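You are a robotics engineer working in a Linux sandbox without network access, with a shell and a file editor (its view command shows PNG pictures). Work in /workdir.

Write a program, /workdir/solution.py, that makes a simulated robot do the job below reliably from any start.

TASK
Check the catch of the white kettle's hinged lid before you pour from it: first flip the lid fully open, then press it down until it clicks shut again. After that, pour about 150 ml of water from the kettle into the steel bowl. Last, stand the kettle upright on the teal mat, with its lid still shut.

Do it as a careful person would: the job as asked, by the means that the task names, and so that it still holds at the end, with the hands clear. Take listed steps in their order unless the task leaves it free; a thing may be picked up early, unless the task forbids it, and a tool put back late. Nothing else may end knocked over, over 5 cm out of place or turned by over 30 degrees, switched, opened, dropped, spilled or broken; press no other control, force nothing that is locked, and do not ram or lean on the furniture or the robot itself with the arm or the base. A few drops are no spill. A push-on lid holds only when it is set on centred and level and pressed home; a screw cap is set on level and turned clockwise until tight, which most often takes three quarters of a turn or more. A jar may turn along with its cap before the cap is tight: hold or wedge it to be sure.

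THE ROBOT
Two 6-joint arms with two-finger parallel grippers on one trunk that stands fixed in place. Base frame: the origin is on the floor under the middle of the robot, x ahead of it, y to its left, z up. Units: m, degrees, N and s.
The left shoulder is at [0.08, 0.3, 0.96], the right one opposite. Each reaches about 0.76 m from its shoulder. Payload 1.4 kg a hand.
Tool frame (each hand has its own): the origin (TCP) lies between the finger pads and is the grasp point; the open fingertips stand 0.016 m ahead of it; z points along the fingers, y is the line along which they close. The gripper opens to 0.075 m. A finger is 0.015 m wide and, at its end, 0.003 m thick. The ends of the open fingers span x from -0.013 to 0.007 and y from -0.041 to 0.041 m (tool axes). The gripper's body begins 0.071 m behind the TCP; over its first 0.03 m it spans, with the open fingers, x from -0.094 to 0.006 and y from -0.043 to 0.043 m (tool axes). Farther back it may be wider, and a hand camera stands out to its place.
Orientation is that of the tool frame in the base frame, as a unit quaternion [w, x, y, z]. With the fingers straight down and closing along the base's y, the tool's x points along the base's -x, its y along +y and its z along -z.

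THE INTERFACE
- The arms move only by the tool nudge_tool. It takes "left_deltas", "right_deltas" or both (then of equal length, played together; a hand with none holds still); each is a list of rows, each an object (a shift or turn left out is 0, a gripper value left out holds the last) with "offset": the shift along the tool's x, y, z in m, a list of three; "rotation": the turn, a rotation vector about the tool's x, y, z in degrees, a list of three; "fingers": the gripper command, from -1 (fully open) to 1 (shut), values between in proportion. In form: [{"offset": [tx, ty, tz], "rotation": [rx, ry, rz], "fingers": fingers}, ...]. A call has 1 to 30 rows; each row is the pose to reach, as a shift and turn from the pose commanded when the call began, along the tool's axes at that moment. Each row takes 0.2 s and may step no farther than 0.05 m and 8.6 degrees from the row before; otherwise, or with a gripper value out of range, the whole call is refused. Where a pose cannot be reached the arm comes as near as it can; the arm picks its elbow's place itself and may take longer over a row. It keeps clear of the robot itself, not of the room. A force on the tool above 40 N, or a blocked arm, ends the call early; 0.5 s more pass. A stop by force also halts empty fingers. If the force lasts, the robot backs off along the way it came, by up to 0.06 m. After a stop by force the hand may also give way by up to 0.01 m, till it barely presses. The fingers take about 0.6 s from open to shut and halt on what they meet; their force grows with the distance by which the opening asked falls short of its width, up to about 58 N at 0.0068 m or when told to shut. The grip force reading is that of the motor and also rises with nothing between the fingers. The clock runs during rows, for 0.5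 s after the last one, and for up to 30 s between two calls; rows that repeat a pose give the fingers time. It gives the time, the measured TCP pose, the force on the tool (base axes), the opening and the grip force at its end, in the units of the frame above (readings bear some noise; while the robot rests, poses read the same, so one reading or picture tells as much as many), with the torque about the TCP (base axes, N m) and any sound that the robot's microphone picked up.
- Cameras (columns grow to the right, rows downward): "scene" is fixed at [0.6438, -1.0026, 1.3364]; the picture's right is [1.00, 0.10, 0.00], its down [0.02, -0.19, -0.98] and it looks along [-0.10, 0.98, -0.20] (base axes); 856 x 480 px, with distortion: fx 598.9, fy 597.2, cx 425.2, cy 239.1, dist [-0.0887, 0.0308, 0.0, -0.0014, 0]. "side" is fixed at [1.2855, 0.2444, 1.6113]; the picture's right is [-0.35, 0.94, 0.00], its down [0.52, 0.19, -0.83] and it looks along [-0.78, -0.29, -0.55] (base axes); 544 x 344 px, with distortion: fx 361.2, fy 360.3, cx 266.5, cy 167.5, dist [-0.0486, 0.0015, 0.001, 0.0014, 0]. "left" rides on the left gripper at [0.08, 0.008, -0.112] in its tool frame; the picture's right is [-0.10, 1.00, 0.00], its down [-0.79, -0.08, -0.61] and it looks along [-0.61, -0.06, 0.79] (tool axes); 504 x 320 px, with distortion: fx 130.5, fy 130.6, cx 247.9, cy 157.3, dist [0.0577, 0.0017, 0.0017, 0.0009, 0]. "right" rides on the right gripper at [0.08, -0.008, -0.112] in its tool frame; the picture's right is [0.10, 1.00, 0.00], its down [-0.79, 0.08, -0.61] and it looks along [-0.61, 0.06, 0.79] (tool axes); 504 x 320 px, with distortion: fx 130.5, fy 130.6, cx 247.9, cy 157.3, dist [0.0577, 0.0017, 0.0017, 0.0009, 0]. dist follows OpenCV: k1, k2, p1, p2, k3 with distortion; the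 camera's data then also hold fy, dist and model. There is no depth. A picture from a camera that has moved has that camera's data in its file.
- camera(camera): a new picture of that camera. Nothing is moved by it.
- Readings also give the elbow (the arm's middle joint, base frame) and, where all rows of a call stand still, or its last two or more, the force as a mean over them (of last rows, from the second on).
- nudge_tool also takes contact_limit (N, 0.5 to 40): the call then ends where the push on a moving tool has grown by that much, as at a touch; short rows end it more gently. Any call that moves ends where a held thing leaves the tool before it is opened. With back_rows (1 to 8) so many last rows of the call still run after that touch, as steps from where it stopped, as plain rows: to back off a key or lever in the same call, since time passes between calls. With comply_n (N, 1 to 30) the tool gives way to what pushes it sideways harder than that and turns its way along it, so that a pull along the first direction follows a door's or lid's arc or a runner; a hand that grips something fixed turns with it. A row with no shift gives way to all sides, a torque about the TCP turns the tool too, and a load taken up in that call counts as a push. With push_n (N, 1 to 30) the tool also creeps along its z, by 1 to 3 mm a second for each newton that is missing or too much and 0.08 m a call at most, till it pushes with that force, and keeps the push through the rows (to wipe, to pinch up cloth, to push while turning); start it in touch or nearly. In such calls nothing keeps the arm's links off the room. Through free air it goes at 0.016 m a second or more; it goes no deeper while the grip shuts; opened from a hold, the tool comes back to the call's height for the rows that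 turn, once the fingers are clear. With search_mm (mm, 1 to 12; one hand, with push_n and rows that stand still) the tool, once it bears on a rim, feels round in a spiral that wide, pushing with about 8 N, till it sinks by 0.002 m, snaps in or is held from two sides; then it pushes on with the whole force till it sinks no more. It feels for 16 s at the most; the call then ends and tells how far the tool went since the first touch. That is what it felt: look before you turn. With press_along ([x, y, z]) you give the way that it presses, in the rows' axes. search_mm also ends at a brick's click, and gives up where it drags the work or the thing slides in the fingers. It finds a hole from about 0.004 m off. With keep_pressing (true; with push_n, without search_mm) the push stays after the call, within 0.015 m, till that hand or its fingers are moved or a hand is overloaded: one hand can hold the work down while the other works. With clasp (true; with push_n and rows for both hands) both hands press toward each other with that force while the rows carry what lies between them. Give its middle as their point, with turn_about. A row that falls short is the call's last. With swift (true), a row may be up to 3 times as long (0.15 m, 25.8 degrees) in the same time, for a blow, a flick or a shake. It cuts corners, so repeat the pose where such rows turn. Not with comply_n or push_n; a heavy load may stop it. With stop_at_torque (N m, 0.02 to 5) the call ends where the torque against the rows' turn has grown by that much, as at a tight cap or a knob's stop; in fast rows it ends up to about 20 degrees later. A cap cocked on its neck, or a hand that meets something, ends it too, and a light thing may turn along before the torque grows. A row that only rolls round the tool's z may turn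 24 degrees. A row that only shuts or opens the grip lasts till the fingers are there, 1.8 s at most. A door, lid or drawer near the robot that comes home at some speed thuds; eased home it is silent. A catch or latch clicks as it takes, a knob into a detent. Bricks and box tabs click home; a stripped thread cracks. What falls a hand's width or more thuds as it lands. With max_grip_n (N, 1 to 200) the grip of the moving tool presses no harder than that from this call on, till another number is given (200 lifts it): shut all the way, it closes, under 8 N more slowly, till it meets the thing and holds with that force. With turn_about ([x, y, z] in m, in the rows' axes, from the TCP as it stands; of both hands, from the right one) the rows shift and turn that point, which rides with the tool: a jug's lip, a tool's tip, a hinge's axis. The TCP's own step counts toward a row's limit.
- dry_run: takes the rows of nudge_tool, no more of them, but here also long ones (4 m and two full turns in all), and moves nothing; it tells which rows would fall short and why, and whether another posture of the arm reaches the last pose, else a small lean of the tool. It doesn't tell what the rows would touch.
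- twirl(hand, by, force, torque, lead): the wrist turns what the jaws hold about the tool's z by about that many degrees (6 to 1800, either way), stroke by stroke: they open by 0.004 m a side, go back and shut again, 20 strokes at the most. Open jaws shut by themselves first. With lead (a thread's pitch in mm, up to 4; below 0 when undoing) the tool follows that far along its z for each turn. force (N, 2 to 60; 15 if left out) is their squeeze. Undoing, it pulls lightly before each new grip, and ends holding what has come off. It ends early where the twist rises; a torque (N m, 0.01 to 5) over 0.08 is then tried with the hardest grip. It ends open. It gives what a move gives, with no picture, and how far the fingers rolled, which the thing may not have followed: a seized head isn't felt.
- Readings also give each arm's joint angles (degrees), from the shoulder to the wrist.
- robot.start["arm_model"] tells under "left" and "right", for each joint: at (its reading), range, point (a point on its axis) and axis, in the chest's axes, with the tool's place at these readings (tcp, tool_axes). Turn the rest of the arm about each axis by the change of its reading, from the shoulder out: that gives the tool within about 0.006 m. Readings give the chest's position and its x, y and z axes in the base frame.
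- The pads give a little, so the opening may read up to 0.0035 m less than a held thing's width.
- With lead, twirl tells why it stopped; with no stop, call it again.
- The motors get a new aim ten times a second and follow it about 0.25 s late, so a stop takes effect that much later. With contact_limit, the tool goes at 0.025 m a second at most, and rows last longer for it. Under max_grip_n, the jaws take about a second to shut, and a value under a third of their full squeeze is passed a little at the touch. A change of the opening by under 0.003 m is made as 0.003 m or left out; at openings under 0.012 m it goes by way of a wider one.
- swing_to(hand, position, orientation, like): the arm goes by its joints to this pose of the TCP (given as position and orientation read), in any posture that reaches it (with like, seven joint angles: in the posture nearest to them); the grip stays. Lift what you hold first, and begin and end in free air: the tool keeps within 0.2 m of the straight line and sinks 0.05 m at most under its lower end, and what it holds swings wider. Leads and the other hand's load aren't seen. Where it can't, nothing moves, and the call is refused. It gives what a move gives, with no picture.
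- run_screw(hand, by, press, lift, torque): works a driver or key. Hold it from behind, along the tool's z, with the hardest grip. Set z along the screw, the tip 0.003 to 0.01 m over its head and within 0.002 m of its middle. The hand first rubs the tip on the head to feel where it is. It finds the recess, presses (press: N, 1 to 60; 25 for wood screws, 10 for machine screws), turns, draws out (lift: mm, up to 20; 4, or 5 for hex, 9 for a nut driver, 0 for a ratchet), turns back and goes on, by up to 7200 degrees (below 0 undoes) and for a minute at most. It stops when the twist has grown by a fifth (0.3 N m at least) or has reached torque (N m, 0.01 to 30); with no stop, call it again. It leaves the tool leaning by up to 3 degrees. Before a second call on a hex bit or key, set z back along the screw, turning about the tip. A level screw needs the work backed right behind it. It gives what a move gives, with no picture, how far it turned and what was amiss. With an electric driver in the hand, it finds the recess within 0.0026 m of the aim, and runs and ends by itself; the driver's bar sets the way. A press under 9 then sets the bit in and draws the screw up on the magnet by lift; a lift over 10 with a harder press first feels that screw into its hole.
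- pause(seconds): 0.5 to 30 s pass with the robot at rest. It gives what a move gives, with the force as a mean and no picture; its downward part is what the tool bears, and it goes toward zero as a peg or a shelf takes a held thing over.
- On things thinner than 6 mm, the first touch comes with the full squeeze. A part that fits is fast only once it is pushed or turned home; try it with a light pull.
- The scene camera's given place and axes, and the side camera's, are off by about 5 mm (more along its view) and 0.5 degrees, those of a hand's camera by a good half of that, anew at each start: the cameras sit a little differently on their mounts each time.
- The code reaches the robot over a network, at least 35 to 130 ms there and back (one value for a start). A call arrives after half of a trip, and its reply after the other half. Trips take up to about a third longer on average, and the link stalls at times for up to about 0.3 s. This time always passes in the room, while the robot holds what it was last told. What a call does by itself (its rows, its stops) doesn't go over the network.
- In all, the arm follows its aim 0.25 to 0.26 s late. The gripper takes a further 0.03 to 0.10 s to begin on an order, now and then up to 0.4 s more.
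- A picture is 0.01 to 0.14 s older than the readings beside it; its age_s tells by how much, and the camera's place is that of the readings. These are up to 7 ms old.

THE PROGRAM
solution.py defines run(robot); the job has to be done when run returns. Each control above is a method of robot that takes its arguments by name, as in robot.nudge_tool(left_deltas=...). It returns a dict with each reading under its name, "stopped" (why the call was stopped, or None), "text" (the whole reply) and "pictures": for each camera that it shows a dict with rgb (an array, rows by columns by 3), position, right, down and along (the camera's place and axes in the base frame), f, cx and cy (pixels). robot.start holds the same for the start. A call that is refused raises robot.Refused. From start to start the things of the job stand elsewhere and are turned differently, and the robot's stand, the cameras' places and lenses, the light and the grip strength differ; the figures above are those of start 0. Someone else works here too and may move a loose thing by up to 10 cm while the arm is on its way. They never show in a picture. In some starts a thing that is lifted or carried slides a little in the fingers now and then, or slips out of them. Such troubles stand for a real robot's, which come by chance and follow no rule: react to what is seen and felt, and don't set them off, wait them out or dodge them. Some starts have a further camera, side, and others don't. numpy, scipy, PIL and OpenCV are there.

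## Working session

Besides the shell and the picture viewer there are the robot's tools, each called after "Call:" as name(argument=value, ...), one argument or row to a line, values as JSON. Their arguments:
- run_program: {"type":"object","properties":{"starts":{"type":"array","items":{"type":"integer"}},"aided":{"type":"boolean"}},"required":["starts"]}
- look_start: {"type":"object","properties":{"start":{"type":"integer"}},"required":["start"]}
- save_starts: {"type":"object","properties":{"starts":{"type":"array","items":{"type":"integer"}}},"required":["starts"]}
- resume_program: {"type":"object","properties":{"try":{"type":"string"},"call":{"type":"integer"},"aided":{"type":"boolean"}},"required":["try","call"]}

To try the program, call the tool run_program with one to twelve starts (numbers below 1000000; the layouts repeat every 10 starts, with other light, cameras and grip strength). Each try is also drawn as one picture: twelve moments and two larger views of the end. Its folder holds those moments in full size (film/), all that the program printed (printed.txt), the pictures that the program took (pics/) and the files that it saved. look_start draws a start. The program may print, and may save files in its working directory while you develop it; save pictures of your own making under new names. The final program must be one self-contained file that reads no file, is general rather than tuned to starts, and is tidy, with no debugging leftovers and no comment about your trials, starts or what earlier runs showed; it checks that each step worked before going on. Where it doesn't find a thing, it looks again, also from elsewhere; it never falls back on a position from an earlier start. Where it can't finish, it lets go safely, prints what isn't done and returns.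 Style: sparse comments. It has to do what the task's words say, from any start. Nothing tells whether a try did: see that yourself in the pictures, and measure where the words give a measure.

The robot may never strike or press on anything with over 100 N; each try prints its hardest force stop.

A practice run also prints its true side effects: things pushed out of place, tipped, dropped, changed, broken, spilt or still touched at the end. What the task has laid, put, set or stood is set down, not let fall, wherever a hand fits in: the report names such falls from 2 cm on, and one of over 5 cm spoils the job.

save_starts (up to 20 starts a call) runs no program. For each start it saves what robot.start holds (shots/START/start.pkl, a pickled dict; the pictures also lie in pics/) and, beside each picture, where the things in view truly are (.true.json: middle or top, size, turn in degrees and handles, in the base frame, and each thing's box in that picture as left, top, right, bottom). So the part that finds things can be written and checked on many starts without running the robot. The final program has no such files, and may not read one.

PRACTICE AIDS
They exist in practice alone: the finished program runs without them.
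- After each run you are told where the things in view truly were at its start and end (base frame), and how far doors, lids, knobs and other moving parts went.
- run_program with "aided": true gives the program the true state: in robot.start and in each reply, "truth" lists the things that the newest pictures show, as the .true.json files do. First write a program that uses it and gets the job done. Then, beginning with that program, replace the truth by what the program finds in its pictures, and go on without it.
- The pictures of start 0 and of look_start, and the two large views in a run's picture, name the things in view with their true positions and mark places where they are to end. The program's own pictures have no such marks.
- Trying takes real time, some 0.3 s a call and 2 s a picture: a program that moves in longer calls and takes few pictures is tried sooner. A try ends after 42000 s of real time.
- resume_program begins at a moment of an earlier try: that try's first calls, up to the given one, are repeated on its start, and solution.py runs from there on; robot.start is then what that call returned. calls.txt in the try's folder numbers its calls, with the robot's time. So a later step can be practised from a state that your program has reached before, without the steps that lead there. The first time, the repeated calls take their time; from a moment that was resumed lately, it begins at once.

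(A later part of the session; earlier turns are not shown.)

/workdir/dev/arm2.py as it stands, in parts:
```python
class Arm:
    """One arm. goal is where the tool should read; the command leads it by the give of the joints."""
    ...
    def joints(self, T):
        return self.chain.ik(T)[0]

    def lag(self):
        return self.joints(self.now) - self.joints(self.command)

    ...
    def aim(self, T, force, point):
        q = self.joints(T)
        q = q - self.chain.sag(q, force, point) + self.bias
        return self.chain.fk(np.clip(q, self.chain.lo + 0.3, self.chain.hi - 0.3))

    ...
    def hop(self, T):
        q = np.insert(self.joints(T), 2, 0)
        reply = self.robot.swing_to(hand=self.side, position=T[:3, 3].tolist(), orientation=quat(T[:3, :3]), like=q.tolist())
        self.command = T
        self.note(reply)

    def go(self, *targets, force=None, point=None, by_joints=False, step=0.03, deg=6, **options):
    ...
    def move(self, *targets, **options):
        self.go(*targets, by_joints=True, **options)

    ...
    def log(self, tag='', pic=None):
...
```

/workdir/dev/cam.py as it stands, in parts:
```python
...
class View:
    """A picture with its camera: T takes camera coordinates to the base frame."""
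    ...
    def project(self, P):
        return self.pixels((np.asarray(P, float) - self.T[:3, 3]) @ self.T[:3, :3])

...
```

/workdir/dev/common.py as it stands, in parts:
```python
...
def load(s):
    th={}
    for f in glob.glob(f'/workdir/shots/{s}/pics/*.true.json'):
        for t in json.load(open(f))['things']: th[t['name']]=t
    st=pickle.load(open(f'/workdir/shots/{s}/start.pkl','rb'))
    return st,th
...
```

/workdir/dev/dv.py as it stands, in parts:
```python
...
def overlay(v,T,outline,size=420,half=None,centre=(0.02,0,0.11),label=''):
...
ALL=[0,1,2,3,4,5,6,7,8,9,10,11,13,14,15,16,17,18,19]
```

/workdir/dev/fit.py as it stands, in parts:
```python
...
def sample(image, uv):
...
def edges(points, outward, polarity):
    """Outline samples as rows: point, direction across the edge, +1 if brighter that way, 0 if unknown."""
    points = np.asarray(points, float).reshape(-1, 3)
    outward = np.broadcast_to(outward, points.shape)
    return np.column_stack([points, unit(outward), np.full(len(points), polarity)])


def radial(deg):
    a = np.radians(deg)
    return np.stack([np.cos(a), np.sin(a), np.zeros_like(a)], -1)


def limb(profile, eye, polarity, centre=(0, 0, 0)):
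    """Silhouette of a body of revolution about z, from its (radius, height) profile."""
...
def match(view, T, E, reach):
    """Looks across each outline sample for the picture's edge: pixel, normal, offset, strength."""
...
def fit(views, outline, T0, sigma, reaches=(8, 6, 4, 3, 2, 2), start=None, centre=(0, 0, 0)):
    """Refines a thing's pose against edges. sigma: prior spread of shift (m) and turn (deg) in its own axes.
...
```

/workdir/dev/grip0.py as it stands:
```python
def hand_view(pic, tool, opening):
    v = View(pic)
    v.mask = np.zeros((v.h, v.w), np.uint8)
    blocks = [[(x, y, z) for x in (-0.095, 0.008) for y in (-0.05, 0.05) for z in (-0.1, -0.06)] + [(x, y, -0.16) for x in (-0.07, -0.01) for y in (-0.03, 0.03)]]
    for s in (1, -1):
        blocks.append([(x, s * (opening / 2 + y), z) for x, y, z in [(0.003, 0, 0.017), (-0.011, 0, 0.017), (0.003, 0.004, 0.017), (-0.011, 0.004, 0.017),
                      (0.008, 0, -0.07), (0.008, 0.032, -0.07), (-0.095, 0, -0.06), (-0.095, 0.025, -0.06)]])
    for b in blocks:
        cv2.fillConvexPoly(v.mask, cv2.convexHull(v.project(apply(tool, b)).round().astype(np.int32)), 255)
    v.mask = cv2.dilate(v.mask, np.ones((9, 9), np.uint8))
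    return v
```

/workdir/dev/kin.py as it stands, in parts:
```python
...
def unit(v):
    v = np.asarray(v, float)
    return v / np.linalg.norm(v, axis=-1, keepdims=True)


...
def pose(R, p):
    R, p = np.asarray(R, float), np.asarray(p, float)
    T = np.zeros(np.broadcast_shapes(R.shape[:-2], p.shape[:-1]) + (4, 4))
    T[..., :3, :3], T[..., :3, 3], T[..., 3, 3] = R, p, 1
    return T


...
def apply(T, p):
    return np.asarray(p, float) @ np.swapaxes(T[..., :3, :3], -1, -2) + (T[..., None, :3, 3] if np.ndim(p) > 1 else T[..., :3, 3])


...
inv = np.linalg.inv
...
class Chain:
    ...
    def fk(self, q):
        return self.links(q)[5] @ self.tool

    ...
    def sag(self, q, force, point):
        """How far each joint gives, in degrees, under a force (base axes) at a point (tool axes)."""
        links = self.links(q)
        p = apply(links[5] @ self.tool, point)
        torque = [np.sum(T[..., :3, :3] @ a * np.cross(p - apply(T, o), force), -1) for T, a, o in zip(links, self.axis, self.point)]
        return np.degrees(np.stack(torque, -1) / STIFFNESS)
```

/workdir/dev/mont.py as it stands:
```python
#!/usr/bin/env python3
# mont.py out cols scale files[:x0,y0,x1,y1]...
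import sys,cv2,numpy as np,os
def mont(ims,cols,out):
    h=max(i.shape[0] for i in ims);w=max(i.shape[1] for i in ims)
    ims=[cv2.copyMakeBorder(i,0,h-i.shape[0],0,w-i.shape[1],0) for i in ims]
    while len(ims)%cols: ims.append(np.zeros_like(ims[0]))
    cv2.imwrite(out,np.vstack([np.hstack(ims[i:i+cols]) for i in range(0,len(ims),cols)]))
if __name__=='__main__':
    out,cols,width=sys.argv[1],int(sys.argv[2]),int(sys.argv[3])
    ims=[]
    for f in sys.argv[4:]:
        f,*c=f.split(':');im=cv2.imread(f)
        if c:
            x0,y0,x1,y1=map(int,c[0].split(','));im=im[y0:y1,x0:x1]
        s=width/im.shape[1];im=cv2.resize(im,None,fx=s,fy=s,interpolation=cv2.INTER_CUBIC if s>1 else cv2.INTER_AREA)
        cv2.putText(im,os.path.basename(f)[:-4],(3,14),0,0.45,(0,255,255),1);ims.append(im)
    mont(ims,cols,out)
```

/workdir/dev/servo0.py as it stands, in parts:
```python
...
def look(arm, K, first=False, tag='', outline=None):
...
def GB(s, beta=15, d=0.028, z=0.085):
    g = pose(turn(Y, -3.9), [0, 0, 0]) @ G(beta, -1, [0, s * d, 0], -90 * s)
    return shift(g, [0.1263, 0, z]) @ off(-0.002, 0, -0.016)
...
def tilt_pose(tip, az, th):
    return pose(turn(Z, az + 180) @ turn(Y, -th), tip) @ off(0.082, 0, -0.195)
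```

Call:
resume_program(
  try="020_start2",
  call=175,
  aided=true,
)

```text
start 2: the program ran to its end; ended at 174 s after 44 calls; force stops 0; side effects: kettle is still touched; picture: runs/021_start2/film.png
truly, at the start (base frame, m): kettle lid middle [0.484, 0.241, 1.099], turned to -0.0 degrees (shut 0.0, open 82.0); kettle middle [0.456, 0.24, 0.998], turned -177.0 degrees; steel mixing bowl middle [0.546, -0.155, 0.962], turned -142.0 degrees; silicone mat middle [0.713, 0.143, 0.903], turned 102.0 degrees; silicone spatula middle [0.468, -0.481, 0.906], turned -90.0 degrees; cream jar lid middle [0.665, -0.5, 0.949], turned -80.0 degrees; cream jar middle [0.665, -0.5, 0.926], turned -80.0 degrees; cream jar lid middle [0.645, -0.625, 0.949], turned -60.0 degrees
truly, at the end (base frame, m): kettle lid middle [0.241, -0.769, 1.259], turned to -0.0 degrees (shut 0.0, open 82.0); kettle middle [0.259, -0.751, 1.157], turned 22.0 degrees; steel mixing bowl middle [0.546, -0.155, 0.962], turned -142.0 degrees; silicone mat middle [0.713, 0.143, 0.903], turned 102.0 degrees; kettle switch middle [0.311, -0.825, 1.071], turned to 0.0 degrees (shut 0.0, open 14.0); silicone spatula middle [0.468, -0.481, 0.906], turned -90.0 degrees; cream jar lid middle [0.665, -0.5, 0.949], turned -80.0 degrees; cream jar middle [0.665, -0.5, 0.926], turned -80.0 degrees; large glass beaker middle [0.82, -0.384, 0.963], turned -90.0 degrees; cream jar lid middle [0.645, -0.625, 0.949], turned -60.0 degrees; cream jar middle [0.645, -0.625, 0.926], turned -60.0 degrees; acidity meter middle [0.697, -0.774, 0.91], turned -18.0 degrees
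truly, parts that move: kettle lid turns from 0 (shut) to 82 (open) degrees: -0 at the start, -0 to -0 on the way, -0 at the end; kettle switch turns from 0 (shut) to 14 (open) degrees: -0 at the start, -0 to -0 on the way, 0 at the end
away     164.1 r err [ 0. -2. -3.] [ 0.1  0.5 -0.2 -0.1  0.4 -0.5] lag [ 0.06  3.54  2.64  8.67 -1.80  5.27] F [-0.3, 2.0, -11.4] M [0.09, -1.04, 0.07] gap 0.0202 lid -0.0 [0.241, -0.769, 1.258] yaw 22.0 tilt 6 foot 1.047
look     169.3 l err [-1.  4.  4.] [-0.2 -0.4 -0.1  0.3  0.3  0.4] lag [-0.22 -0.51  0.03  0.22  0.32  0.40] F [-9.6, 6.3, -7.1] M [-0.09, -0.02, 0.1] gap 0.075 lid -0.0 [0.241, -0.769, 1.258] yaw 22.0 tilt 6 foot 1.047
look     171.4 l err [ 3.  1. 12.] [-0.3  2.3 -6.2  2.7 -0.1  0.1] lag [-0.31  2.20 -5.98  2.60 -0.09  0.08] F [1.0, -0.9, 1.0] M [-0.04, 0.03, 0.05] gap 0.075 lid -0.0 [0.241, -0.769, 1.258] yaw 22.0 tilt 6 foot 1.047
look     172.9 l err [ 3.  4. 14.] [-0.4  0.3 -3.0  1.7  0.1 -0.0] lag [-0.39  0.24 -2.78  1.55  0.12 -0.02] F [4.1, -4.5, 4.0] M [0.07, 0.08, 0.02] gap 0.075 lid -0.0 [0.241, -0.769, 1.258] yaw 22.0 tilt 6 foot 1.047
look     173.7 l err [ 3.  3. 10.] [-0.3  0.7 -3.1  1.7  0.1 -0.3] lag [-0.30  0.59 -2.83  1.61  0.09 -0.32] F [6.6, -7.4, 3.5] M [0.07, 0.09, 0.01] gap 0.075 lid -0.0 [0.241, -0.769, 1.259] yaw 22.0 tilt 6 foot 1.047
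```

```bash
cd /workdir/runs/021_start2/pics; ls; python3 /workdir/dev/mont.py /tmp/m.png 2 660 $(ls *_left.png | tail -4 | sed 's/$/:80,40,340,300/')
```

```text
201_side.json
201_side.png
240_scene.json
240_scene.png
242_left.json
242_left.png
244_left.json
244_left.png
247_left.json
247_left.png
249_left.json
249_left.png
250_side.json
250_side.png
```

View /tmp/m.png

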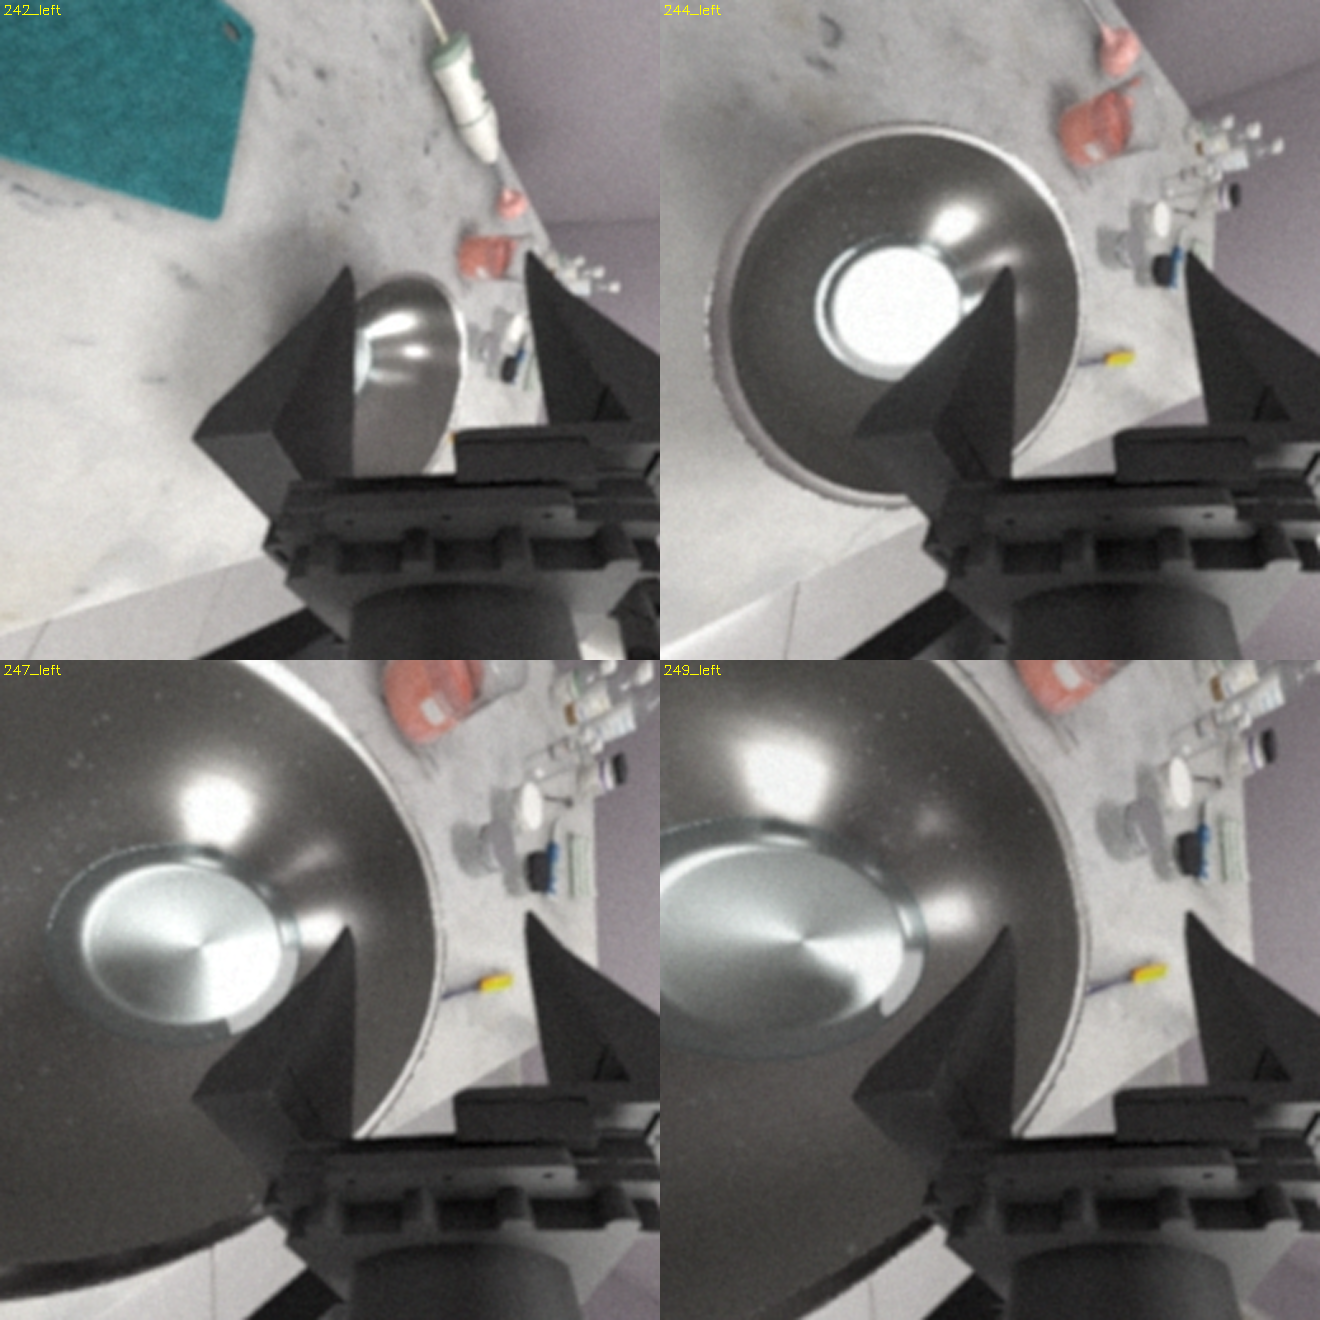

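```bash
cd /workdir/dev; cat common.py dv.py; cat ../runs/021_start2/pics/247_left.json; python3 - <<'EOF'
import json
for t in json.load(open('/workdir/shots/2/pics/000_scene.true.json')): 
    if 'bowl' in t['name'] or 'mat' in t['name'] or 'kettle' in t['name']: print(t)
EOF
```

```text
import json,glob,pickle,numpy as np
np.set_printoptions(precision=4,suppress=True,linewidth=170)
def load(s):
    th={}
    for f in glob.glob(f'/workdir/shots/{s}/pics/*.true.json'):
        for t in json.load(open(f))['things']: th[t['name']]=t
    st=pickle.load(open(f'/workdir/shots/{s}/start.pkl','rb'))
    return st,th
def kyaw(th):
    k=th['kettle'];l=th['kettle lid']
    d=np.array(k['handles'][0][:2])-l['centre'][:2]
    return np.degrees(np.arctan2(d[1],d[0]))
from kin import *
from common import *
for f in('cam.py','fit.py','kmodel.py'): exec(open('/workdir/dev/'+f).read())
from mont import mont
def overlay(v,T,outline,size=420,half=None,centre=(0.02,0,0.11),label=''):
    c=v.project(apply(T,centre));half=half or int(0.17*v.f[0]/np.linalg.norm(apply(T,centre)-v.T[:3,3]))
    x0,y0=int(c[0]-half),int(c[1]-half);S=size/(2*half)
    M=np.array([[S,0,-x0*S],[0,S,-y0*S]],float)
    im=cv2.warpAffine(v.rgb[...,::-1],M,(size,size),flags=cv2.INTER_CUBIC);im=((im/255.)**0.8*255).astype('uint8')
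    E=seen(v,T,outline(apply(inv(T),v.T[:3,3])))
    if len(E):
        uv,n,o,w=match(v,T,E,2)
        for u,oo,ww in zip(uv,o,w):
            cv2.circle(im,tuple(np.round((u-[x0,y0])*S).astype(int)),1,(0,255,0) if ww>0.3 and abs(oo)<0.8 else (0,0,255),-1)
    cv2.putText(im,label,(3,14),0,0.45,(0,255,255),1)
    return im
def trueK(th): return pose(turn(Z,kyaw(th)),th['kettle lid']['centre'][:2]+[0.9])
ALL=[0,1,2,3,4,5,6,7,8,9,10,11,13,14,15,16,17,18,19]
{"position": [0.5331, -0.0799, 1.1976], "right": [-0.0448, -0.6143, 0.7879], "down": [-0.9974, 0.0709, -0.0014], "along": [-0.0549, -0.7859, -0.6158], "f": 130.5, "cx": 247.9, "cy": 157.3, "fy": 130.6, "dist": [0.0577, 0.0017, 0.0017, 0.0009, 0], "model": "radial", "age_s": 0.044}Traceback (most recent call last):
  File "<stdin>", line 3, in <module>
TypeError: string indices must be integers, not 'str'
```

```bash
cd /workdir/dev; cat >> dv.py <<'EOF'
def pview(path):
    p=json.load(open(path[:-4]+'.json')); p['rgb']=cv2.imread(path)[...,::-1]; return View(p)
EOF
cat > t_bowl.py <<'EOF'
from dv import *
st,th=load(2)
for k in th:
    if 'bowl' in k or 'mat' in k or 'kettle' in k: print(th[k])
ims=[]
for s in (0,2,3,5,7,9):
    st,th=load(s); v=View(st['pictures']['scene']); B=np.r_[th['steel mixing bowl']['centre'][:2],0.9]
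    # rectify onto vertical plane through bowl centre facing the camera
    e=unit((v.T[:3,3]-B)*[1,1,0]); r=np.cross(Z,e)
    xs,zs=np.meshgrid(np.arange(-0.16,0.16,0.0005),np.arange(0.18,-0.04,-0.0005))
    im=sample(v.rgb,v.project(B+xs[...,None]*r+zs[...,None]*Z))
    ims.append(im[...,::-1].copy())
mont(ims,2,'/tmp/m.png')
EOF
python3 t_bowl.py
```

```text
{'name': 'kettle lid', 'centre': [0.484, 0.241, 1.099], 'handles': [[0.5, 0.243, 1.122]], 'moves': 'turns', 'axis': [0.05, -1.0, 0.0], 'pivot': [0.426, 0.239, 1.099], 'now': -0.0, 'shut_open': [0.0, 82.0], 'box': [86, 300, 167, 336]}
{'name': 'kettle', 'centre': [0.456, 0.24, 0.998], 'size': [0.219, 0.156, 0.196], 'yaw': -177.0, 'tilt': 0, 'foot_top_z': [0.9, 1.096], 'handles': [[0.362, 0.236, 1.013]], 'box': [75, 196, 189, 321]}
{'name': 'steel mixing bowl', 'centre': [0.546, -0.155, 0.962], 'size': [0.26, 0.256, 0.125], 'yaw': -142.0, 'tilt': 0, 'foot_top_z': [0.9, 1.025], 'box': [-62, 223, 103, 312]}
{'name': 'silicone mat', 'centre': [0.713, 0.143, 0.903], 'size': [0.185, 0.185, 0.006], 'yaw': 102.0, 'tilt': 0, 'foot_top_z': [0.9, 0.906]}
```

View /tmp/m.png

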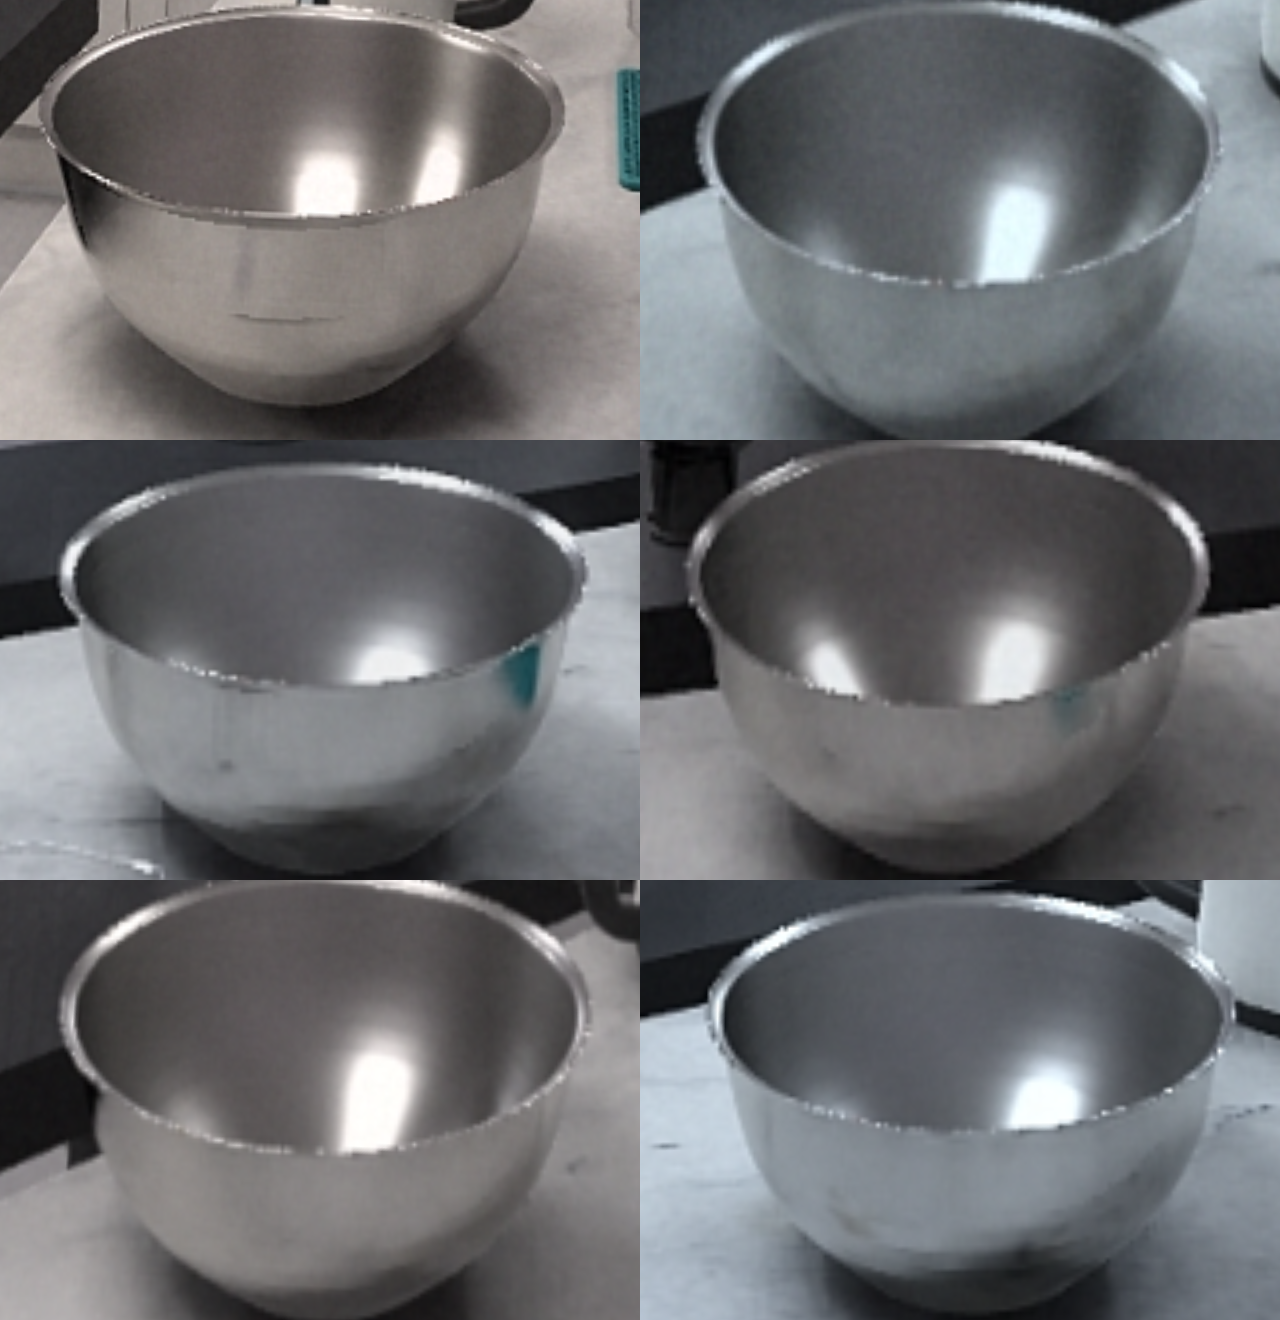

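```bash
cd /workdir/dev; cat > t_bowl.py <<'EOF'
from dv import *
from scipy.interpolate import PchipInterpolator, CubicSpline
ZS=np.array([0.0,0.012,0.03,0.055,0.085,0.115]); p=np.array([0.052,0.07,0.09,0.106,0.117,0.121, 0.13,0.1235,0.1225,0.123])
def parts(p,eye):
    z=np.linspace(0.002,0.11,30); r=CubicSpline(ZS,p[:6],bc_type='natural')(z)
    e=radial(np.arange(0,360,5.))
    def ring(r,z,sel=slice(None)):
        P=e*r+z*Z; return edges(P[sel],unit(np.cross(np.cross(Z,e),eye-P))[sel],0)
    f=e@unit(eye*[1,1,0])
    return np.concatenate([limb(np.column_stack([r,z]),eye,0),ring(p[6],p[7]),ring(p[8],p[9],f<0.3),ring(p[0],0,f>0.6)])
V=[]
for s in ALL:
    st,th=load(s); V.append([View(st['pictures']['scene']),pose(np.eye(3),np.r_[th['steel mixing bowl']['centre'][:2],0.9])])
for it in range(8):
    A=np.zeros((len(p),len(p)));b=np.zeros(len(p));qs=[]
    for i,(v,T0,*rest) in enumerate(V):
        T,q,n=fit([v],lambda e:parts(p,e),T0,[.01,.01,.01,.5,.5,.01],reaches=(6,4,3,2) if it<2 else (3,2,2),start=rest[0] if rest else None); V[i]=[v,T0,T];qs.append(q)
        eye=apply(inv(T),v.T[:3,3]); E=parts(p,eye); uv,n,o,w=match(v,T,E,4 if it<3 else 2); J=[]
        for k in range(len(p)):
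            E2=parts(p+1e-5*np.eye(len(p))[k],eye)
            if len(E2)!=len(E): break
            J.append(np.sum((v.project(apply(T,E2[:,:3]))-uv)*n,1)/1e-5)
        else:
            J=np.array(J).T; W=w/(1+(o/1.0)**2)**2; A+=(J.T*W)@J; b+=(J.T*W)@o
    A[6,6]+=1e12;A[7,7]+=1e12
    p=p+np.linalg.solve(A+np.eye(len(p))*1e5,b); print(it,p,np.round(np.mean(qs),3))
mont([overlay(v,T,lambda e:parts(p,e),centre=(0,0,.07)) for v,T0,T in V[:6]],3,'/tmp/m.png')
EOF
python3 t_bowl.py
```

```text
0 [0.0536 0.0696 0.0884 0.106  0.1171 0.1208 0.13   0.1235 0.1228 0.1222] 0.606
1 [0.0545 0.0694 0.0877 0.1061 0.1171 0.1208 0.13   0.1235 0.1229 0.1216] 0.697
2 [0.055  0.069  0.0876 0.1061 0.1171 0.1208 0.13   0.1235 0.1229 0.1212] 0.739
3 [0.0554 0.069  0.0877 0.1062 0.1171 0.1208 0.13   0.1235 0.1229 0.1208] 0.757
4 [0.0556 0.0691 0.0879 0.1063 0.1171 0.1208 0.13   0.1235 0.1229 0.1205] 0.769
5 [0.0559 0.0692 0.088  0.1064 0.1172 0.1208 0.13   0.1235 0.1229 0.1202] 0.778
6 [0.0561 0.0694 0.0881 0.1064 0.1172 0.1208 0.13   0.1235 0.1229 0.12  ] 0.784
7 [0.0563 0.0696 0.0882 0.1065 0.1172 0.1209 0.13   0.1235 0.1229 0.1199] 0.791
```

View /tmp/m.png

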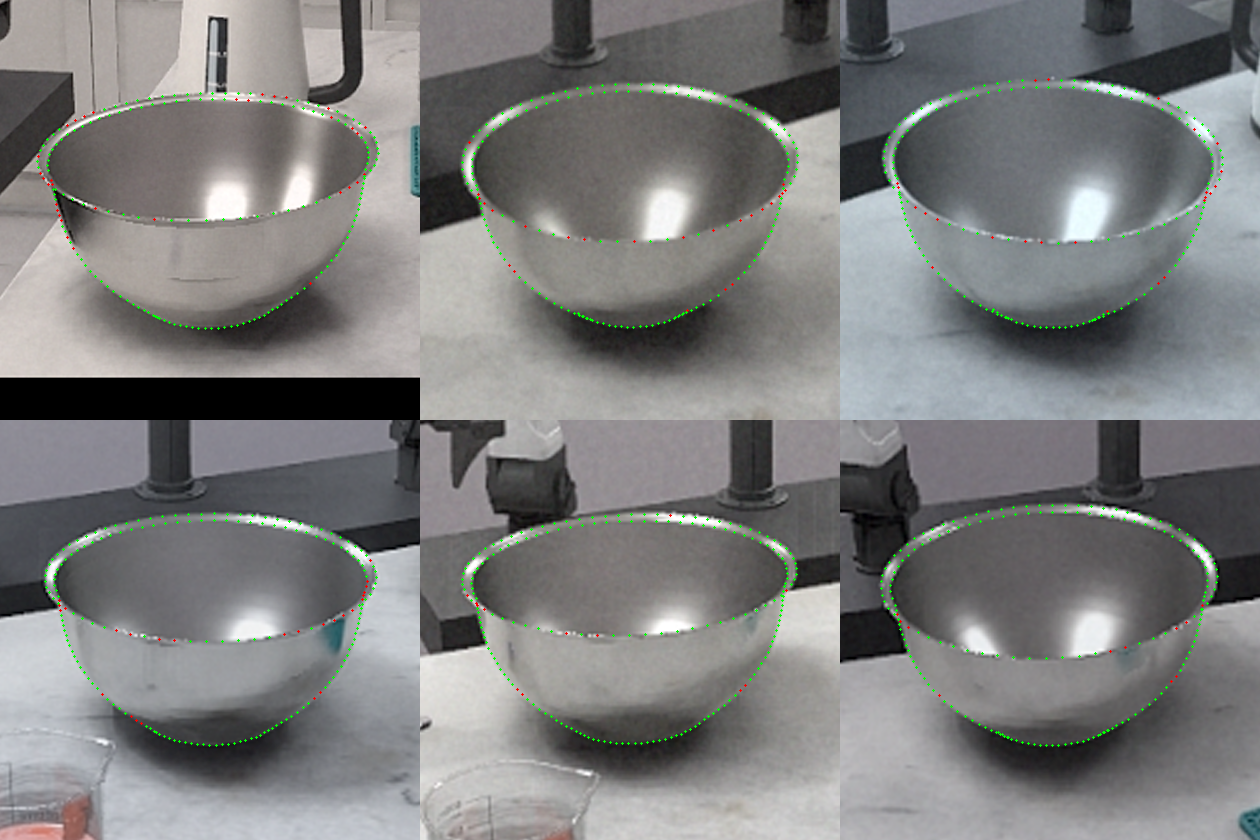

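```bash
cd /workdir/dev; cat > bmodel.py <<'EOF'
BOWL = np.array([(0.0563, 0), (0.0696, 0.012), (0.0882, 0.03), (0.0986, 0.042), (0.1065, 0.055), (0.1128, 0.07), (0.1172, 0.085), (0.1195, 0.1), (0.1207, 0.112)])
def circle(r, z, eye, polarity=0, step=5):
    e = radial(np.arange(0, 360., step))
    P = e * r + z * Z
    n = unit(np.cross(np.cross(Z, e), eye - P))
    return edges(P, n * np.sign(np.sum(n * e, 1, keepdims=True) + 1e-9), polarity)
def bowl_outline(eye):
    z = np.linspace(0.002, 0.11, 24)
    inner, foot = circle(0.1229, 0.12, eye), circle(0.0563, 0, eye)
    facing = radial(np.arange(0, 360., 5)) @ unit(eye * [1, 1, 0])
    steep = eye[2] > 1.2 * np.hypot(*eye[:2])
    parts = [circle(0.13, 0.1235, eye), inner if steep else inner[facing < 0.3]]
    if not steep:
        parts += [limb(np.column_stack([np.interp(z, BOWL[:, 1], BOWL[:, 0]), z]), eye, 0), foot[facing > 0.6]]
    return np.concatenate(parts)
EOF
echo "exec(open('/workdir/dev/bmodel.py').read())" >> dv.py
cat > t_water.py <<'EOF'
from dv import *
import sys
B=np.array([float(x) for x in sys.argv[1].split(',')]+[0.9]); ims=[]
for f in sys.argv[2:]:
    v=pview(f); res=[]
    for i in range(25):
        d=np.random.RandomState(i).randn(3)*0.012
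        res.append(fit([v],bowl_outline,pose(np.eye(3),B),[.02,.02,.02,3,3,.01],reaches=(10,6,4,3,2,2),start=pose(np.eye(3),B+d),centre=(0,0,.12)))
    T,q,n=max(res,key=lambda r:r[1])
    out=lambda e:np.concatenate([bowl_outline(e),circle(0.055,0.002,e,0,4)])
    T,q,n=max([fit([v],out,T,[.005,.005,.005,3,3,.01],reaches=(rr,4,3,2,2),centre=(0,0,.12)) for rr in (12,8,4)],key=lambda r:r[1]); print(f,q,n,T[:3,3],T[:3,2])
    ims.append(overlay(v,T,out,centre=(0,0,.05),half=130))
    a,r=np.meshgrid(np.arange(0,360,360/420),np.linspace(0.09,0.04,420))
    z=np.maximum(np.interp(r,BOWL[:,0]-0.001,BOWL[:,1]),0)+0.001
    im=sample(v.rgb.astype('float32'),v.project(apply(T,(radial(a)*r[...,None]+z[...,None]*Z).reshape(-1,3)).reshape(420,420,3)))
    tint=np.log((im[...,2]+im[...,1]+10)/(2*im[...,0]+10)); tint=cv2.GaussianBlur(tint,(0,0),sigmaX=5,sigmaY=1)
    g=cv2.cvtColor(np.clip(128+(tint-np.median(tint))*700,0,255).astype('uint8'),cv2.COLOR_GRAY2BGR)
    im=((im[...,::-1]/255)**0.7*255).astype('uint8').copy()
    for m in (im,g):
        for rr in range(45,90,5):
            y=int((90-rr)/50*419); cv2.line(m,(0,y),(12,y),(0,255,255)); cv2.line(m,(205,y),(215,y),(0,255,255)); cv2.putText(m,str(rr),(14,y+4),0,0.35,(0,255,255))
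        ims.append(m)
mont(ims,3,'/tmp/m.png')
EOF
python3 t_water.py 0.546,-0.155 ../runs/021_start2/pics/24[479]_left.png
```

```text
../runs/021_start2/pics/244_left.png 0.6909819651863234 234 [ 0.5388 -0.1751  0.9226] [0.0063 0.0804 0.9967]
../runs/021_start2/pics/247_left.png 0.5907946314708886 198 [ 0.5364 -0.1709  0.9183] [0.0156 0.0541 0.9984]
../runs/021_start2/pics/249_left.png 0.5235036929846092 173 [ 0.5373 -0.1691  0.9171] [-0.015  -0.0014  0.9999]
```

View /tmp/m.png

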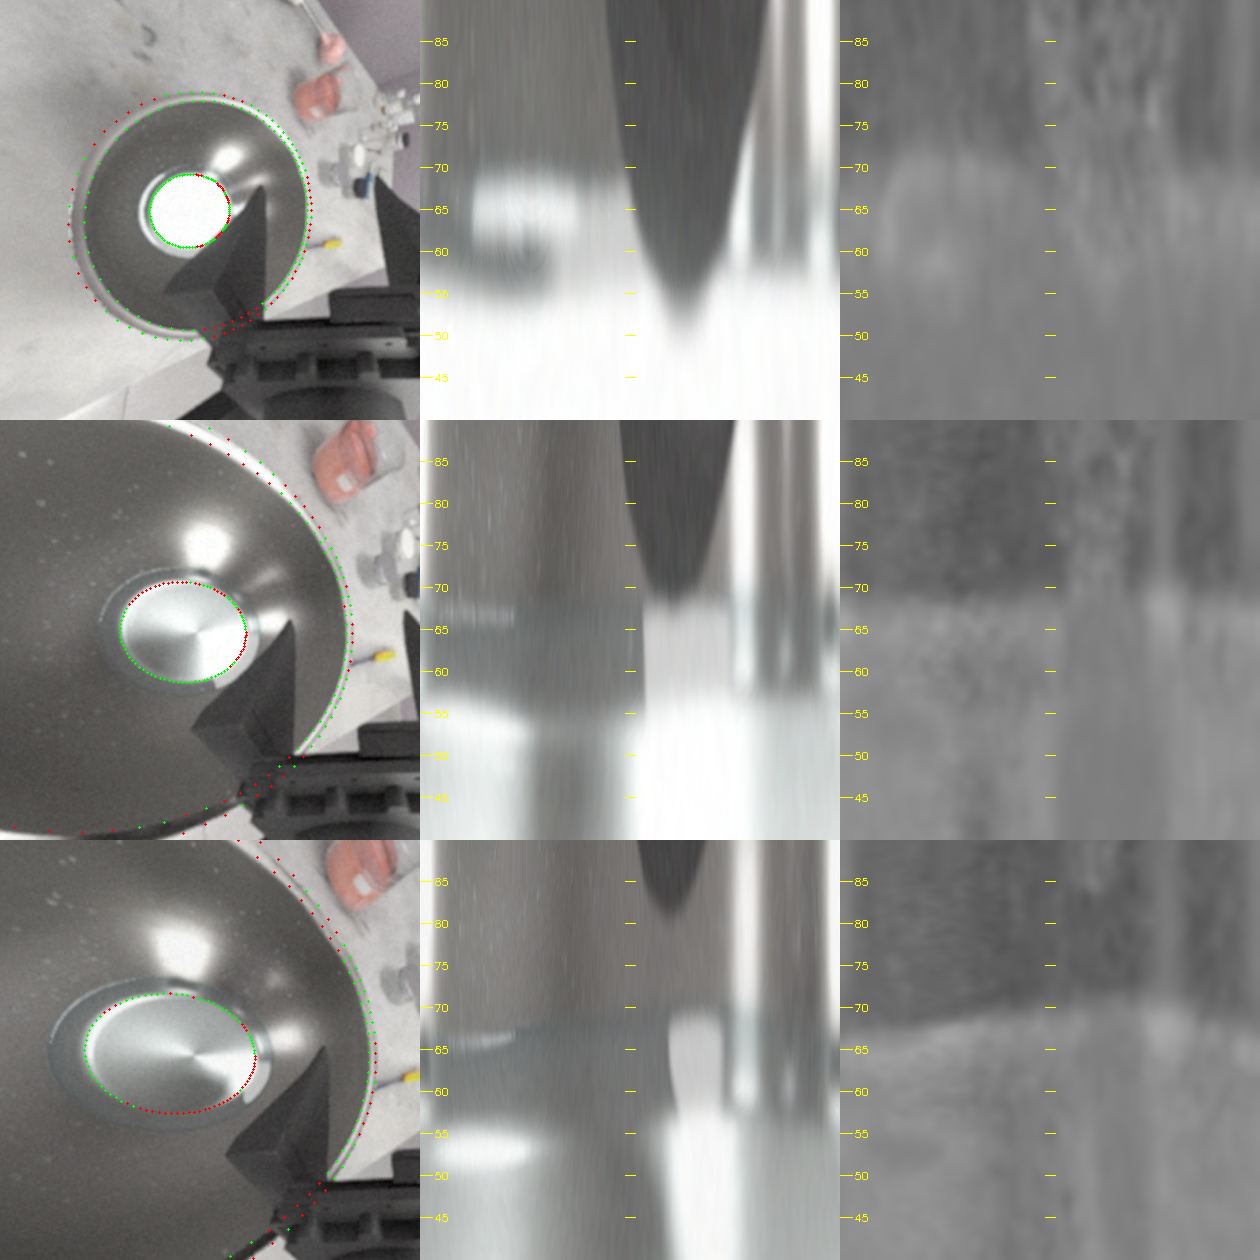

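```bash
cd /workdir/dev
cat > e18.py <<'EOF'
def PP(B,az,t,u=0.08):
    h=min(u/np.tan(np.radians(max(t,1)))+0.04,0.195*np.cos(np.radians(t))+0.045)
    h=max(h,0.05)
    return tilt_pose(np.r_[B[:2]-(0.13-u)*radial(az)[:2],1.025+h],az,t)
def com(t): return np.array([np.interp(t,[0,70],[0.012,-0.012]),0,np.interp(t,[0,70],[0.06,0.08])])
def run(robot):
    B = np.array([0.546, -0.155, 0.962]); sh = dict(reply=robot.start)
    R = Arm(robot, 'right', sh); L = Arm(robot, 'left', sh)
    g = GB(-1); az = -60; e = np.eye(6)[3]
    c = lambda t: apply(inv(g), com(t))
    P = lambda t: PP(B, az, t) @ g
    R.goal, R.force, R.point = P(45), -10.96 * Z, c(45); R.hop(R.aim(R.goal, R.force, R.point))
    R.go(P(70), point=c(70), step=0.02, deg=4)
    log = []; gk = g
    for t in np.arange(70, 97.1, 1):
        R.go(P(t), point=c(t)); q = R.joints(R.command); row = []
        for a in (1.2, 1.6, 2.0, 0, -1.2, -1.6, -2.0):
            R.hop(R.chain.fk(q + a * e)); row.append(R.lag()[3])
            log.append(dict(t=t, a=a, cmd=R.command, r={k: v for k, v in R.r.items() if k not in ('pictures',)}))
        per = R.chain.sag(R.joints(R.now), -Z, c(t))[3]
        print(t, round(R.r['time_s'], 1), np.round(row, 2), round((row[1] + row[2] + row[5] + row[6]) / 4 / per, 3), np.round(q, 1))
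        if t % 3 == 1:
            gk = inv(look(R, R.now @ inv(gk), t == 70)) @ R.now
    pickle.dump(log, open('log.pkl', 'wb'))
    R.go(P(70), point=c(70), step=0.02, deg=4); q = R.joints(R.command)
    for i in range(3):
        row = []
        for a in (1.2, 1.6, 2.0, 0, -1.2, -1.6, -2.0):
            R.hop(R.chain.fk(q + a * e)); row.append(R.lag()[3])
        print(np.round(row, 2), round((row[1] + row[2] + row[5] + row[6]) / 4 / R.chain.sag(R.joints(R.now), -Z, c(70))[3], 3))
    look(R, R.now @ inv(gk))
    R.go(P(45), P(20), P(0), point=c(0), step=0.025, deg=5)
    q = R.joints(R.goal); q[0] = -40
    R.move(R.chain.fk(q), step=0.04)
    for q in [[30, 30, 50, 40, 90, -100], [48, 44, 42, 34, 90, -110]]:
        L.move(L.chain.fk(np.array(q, float)))
    L.log('look', 'left')
EOF
./mk.sh cam.py fit.py kmodel.py grip0.py servo0.py arm2.py e18.py
```

```text
(no output)
```

Call:
resume_program(
  try="018_start2",
  call=99,
  aided=true,
)

```text
start 2: the program ran to its end; ended at 318 s after 311 calls; force stops 0; side effects: kettle is still touched; picture: runs/022_start2/film.png
truly, at the start (base frame, m): kettle lid middle [0.484, 0.241, 1.099], turned to -0.0 degrees (shut 0.0, open 82.0); kettle middle [0.456, 0.24, 0.998], turned -177.0 degrees; steel mixing bowl middle [0.546, -0.155, 0.962], turned -142.0 degrees; silicone mat middle [0.713, 0.143, 0.903], turned 102.0 degrees; silicone spatula middle [0.468, -0.481, 0.906], turned -90.0 degrees; cream jar lid middle [0.665, -0.5, 0.949], turned -80.0 degrees; cream jar middle [0.665, -0.5, 0.926], turned -80.0 degrees; cream jar lid middle [0.645, -0.625, 0.949], turned -60.0 degrees
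truly, at the end (base frame, m): kettle lid middle [0.325, -0.74, 1.267], turned to -0.0 degrees (shut 0.0, open 82.0); kettle middle [0.333, -0.711, 1.166], turned 38.0 degrees; steel mixing bowl middle [0.546, -0.155, 0.962], turned -142.0 degrees; silicone mat middle [0.713, 0.143, 0.903], turned 102.0 degrees; kettle switch middle [0.399, -0.764, 1.074], turned to -0.0 degrees (shut 0.0, open 14.0); cream jar lid middle [0.645, -0.625, 0.949], turned -60.0 degrees; silicone spatula middle [0.468, -0.481, 0.906], turned -90.0 degrees; cream jar middle [0.645, -0.625, 0.926], turned -60.0 degrees; cream jar lid middle [0.665, -0.5, 0.949], turned -80.0 degrees; acidity meter middle [0.697, -0.774, 0.91], turned -18.0 degrees; cream jar middle [0.665, -0.5, 0.926], turned -80.0 degrees; cream jar lid middle [0.74, -0.595, 0.949], turned -20.0 degrees; large glass beaker middle [0.82, -0.384, 0.963], turned -90.0 degrees; cream jar middle [0.74, -0.595, 0.926], turned -20.0 degrees
truly, parts that move: kettle lid turns from 0 (shut) to 82 (open) degrees: -0 at the start, -0 to -0 on the way, -0 at the end; kettle switch turns from 0 (shut) to 14 (open) degrees: -0 at the start, -0 to -0 on the way, -0 at the end
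   0.1  84.7 -14.2  70.5  90.6]
85.0 187.0 [11.07 11.43 11.05 12.68 12.97 13.06 12.73] 10.209 [ 25.    0.2  84.6 -14.4  70.   91.8]
   look  0.61 51 K [0.4144 0.0589 1.1416] up [ 0.6085 -0.7875  0.0975] tool in K [ 0.1257 -0.0136  0.0942] z [ 0.0158 -0.992  -0.1255]
86.0 193.1 [10.89 11.17 11.   12.6  13.14 12.82 12.99] 10.24 [ 24.5   0.3  84.4 -14.5  69.5  93. ]
87.0 199.1 [11.85 11.43 11.43 12.8  12.92 12.75 12.81] 10.375 [ 23.9   0.4  84.3 -14.7  69.   94.2]
88.0 205.1 [10.96 10.76 11.25 12.72 13.21 13.18 12.59] 10.255 [ 23.4   0.5  84.2 -14.8  68.4  95.4]
   look  0.55 51 K [0.4152 0.0558 1.1531] up [ 0.6098 -0.7911  0.0477] tool in K [ 0.1258 -0.0138  0.0946] z [ 0.0141 -0.9923 -0.1231]
89.0 211.2 [10.83 10.89 10.83 12.71 12.66 12.44 12.36] 10.043 [ 22.8   0.6  84.1 -15.   67.9  96.6]
90.0 217.2 [10.51 10.85 10.56 11.65 12.48 12.59 12.39] 10.11 [ 22.3   0.7  84.  -15.2  67.4  97.8]
91.0 223.2 [10.62 10.22 10.47 11.84 11.97 12.17 12.46] 9.969 [ 21.7   0.8  83.9 -15.4  66.9  99.1]
   look  0.53 51 K [0.4149 0.0518 1.1655] up [ 0.6146 -0.7888 -0.0097] tool in K [ 0.1261 -0.0138  0.0943] z [ 0.0134 -0.9919 -0.1262]
92.0 229.3 [10.36 10.52 10.09 11.22 11.71 12.11 11.26] 9.607 [ 21.1   0.9  83.8 -15.6  66.5 100.3]
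93.0 235.6 [10.22 10.08  9.89 11.77 11.32 11.58 11.76] 9.619 [ 20.6   1.1  83.7 -15.8  66.  101.5]
94.0 241.6 [ 9.47  9.74  9.53 11.1  11.56 11.11 11.01] 9.198 [ 20.    1.2  83.7 -16.1  65.5 102.8]
   look  0.56 50 K [0.4171 0.0486 1.1827] up [ 0.6176 -0.7847 -0.0533] tool in K [ 0.126  -0.0138  0.0943] z [ 0.0124 -0.9919 -0.1265]
95.0 247.7 [ 9.88 10.02 10.01 10.96 11.17 10.7  11.23] 9.415 [ 19.5   1.3  83.6 -16.3  65.1 104. ]
96.0 253.9 [ 9.06  9.47  9.17 10.29 11.14 10.65 11.07] 9.162 [ 18.9   1.5  83.6 -16.6  64.6 105.3]
97.0 260.0 [ 8.95  9.42  9.02 10.37 10.21 10.5  10.52] 9.025 [ 18.4   1.6  83.6 -16.9  64.2 106.5]
   look  0.56 50 K [0.4166 0.0433 1.1974] up [ 0.6215 -0.7755 -0.1109] tool in K [ 0.1257 -0.0137  0.094 ] z [ 0.0136 -0.992  -0.1259]
[10.35 10.22 10.71 12.11 12.03 12.38 12.3 ] 8.985
[10.46 10.53 10.1  11.87 12.27 11.77 12.22] 8.772
[11.08 10.91 10.51 12.05 12.31 12.28 11.83] 8.892
   look  0.6 51 K [0.4147 0.07   1.1213] up [ 0.5584 -0.7518  0.3507] tool in K [ 0.1256 -0.0138  0.0943] z [ 0.0147 -0.9918 -0.1267]
look     318.0 l err [ 4.  1. 10.] [-0.3  1.4 -4.1  1.9  0.1 -0.0] lag [-0.29  1.29 -3.88  1.83  0.11 -0.04] F [2.4, -3.2, 2.7] M [0.05, 0.08, 0.02] gap 0.075 lid -0.0 [0.325, -0.74, 1.267] yaw 38.0 tilt 10 foot 1.052
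```

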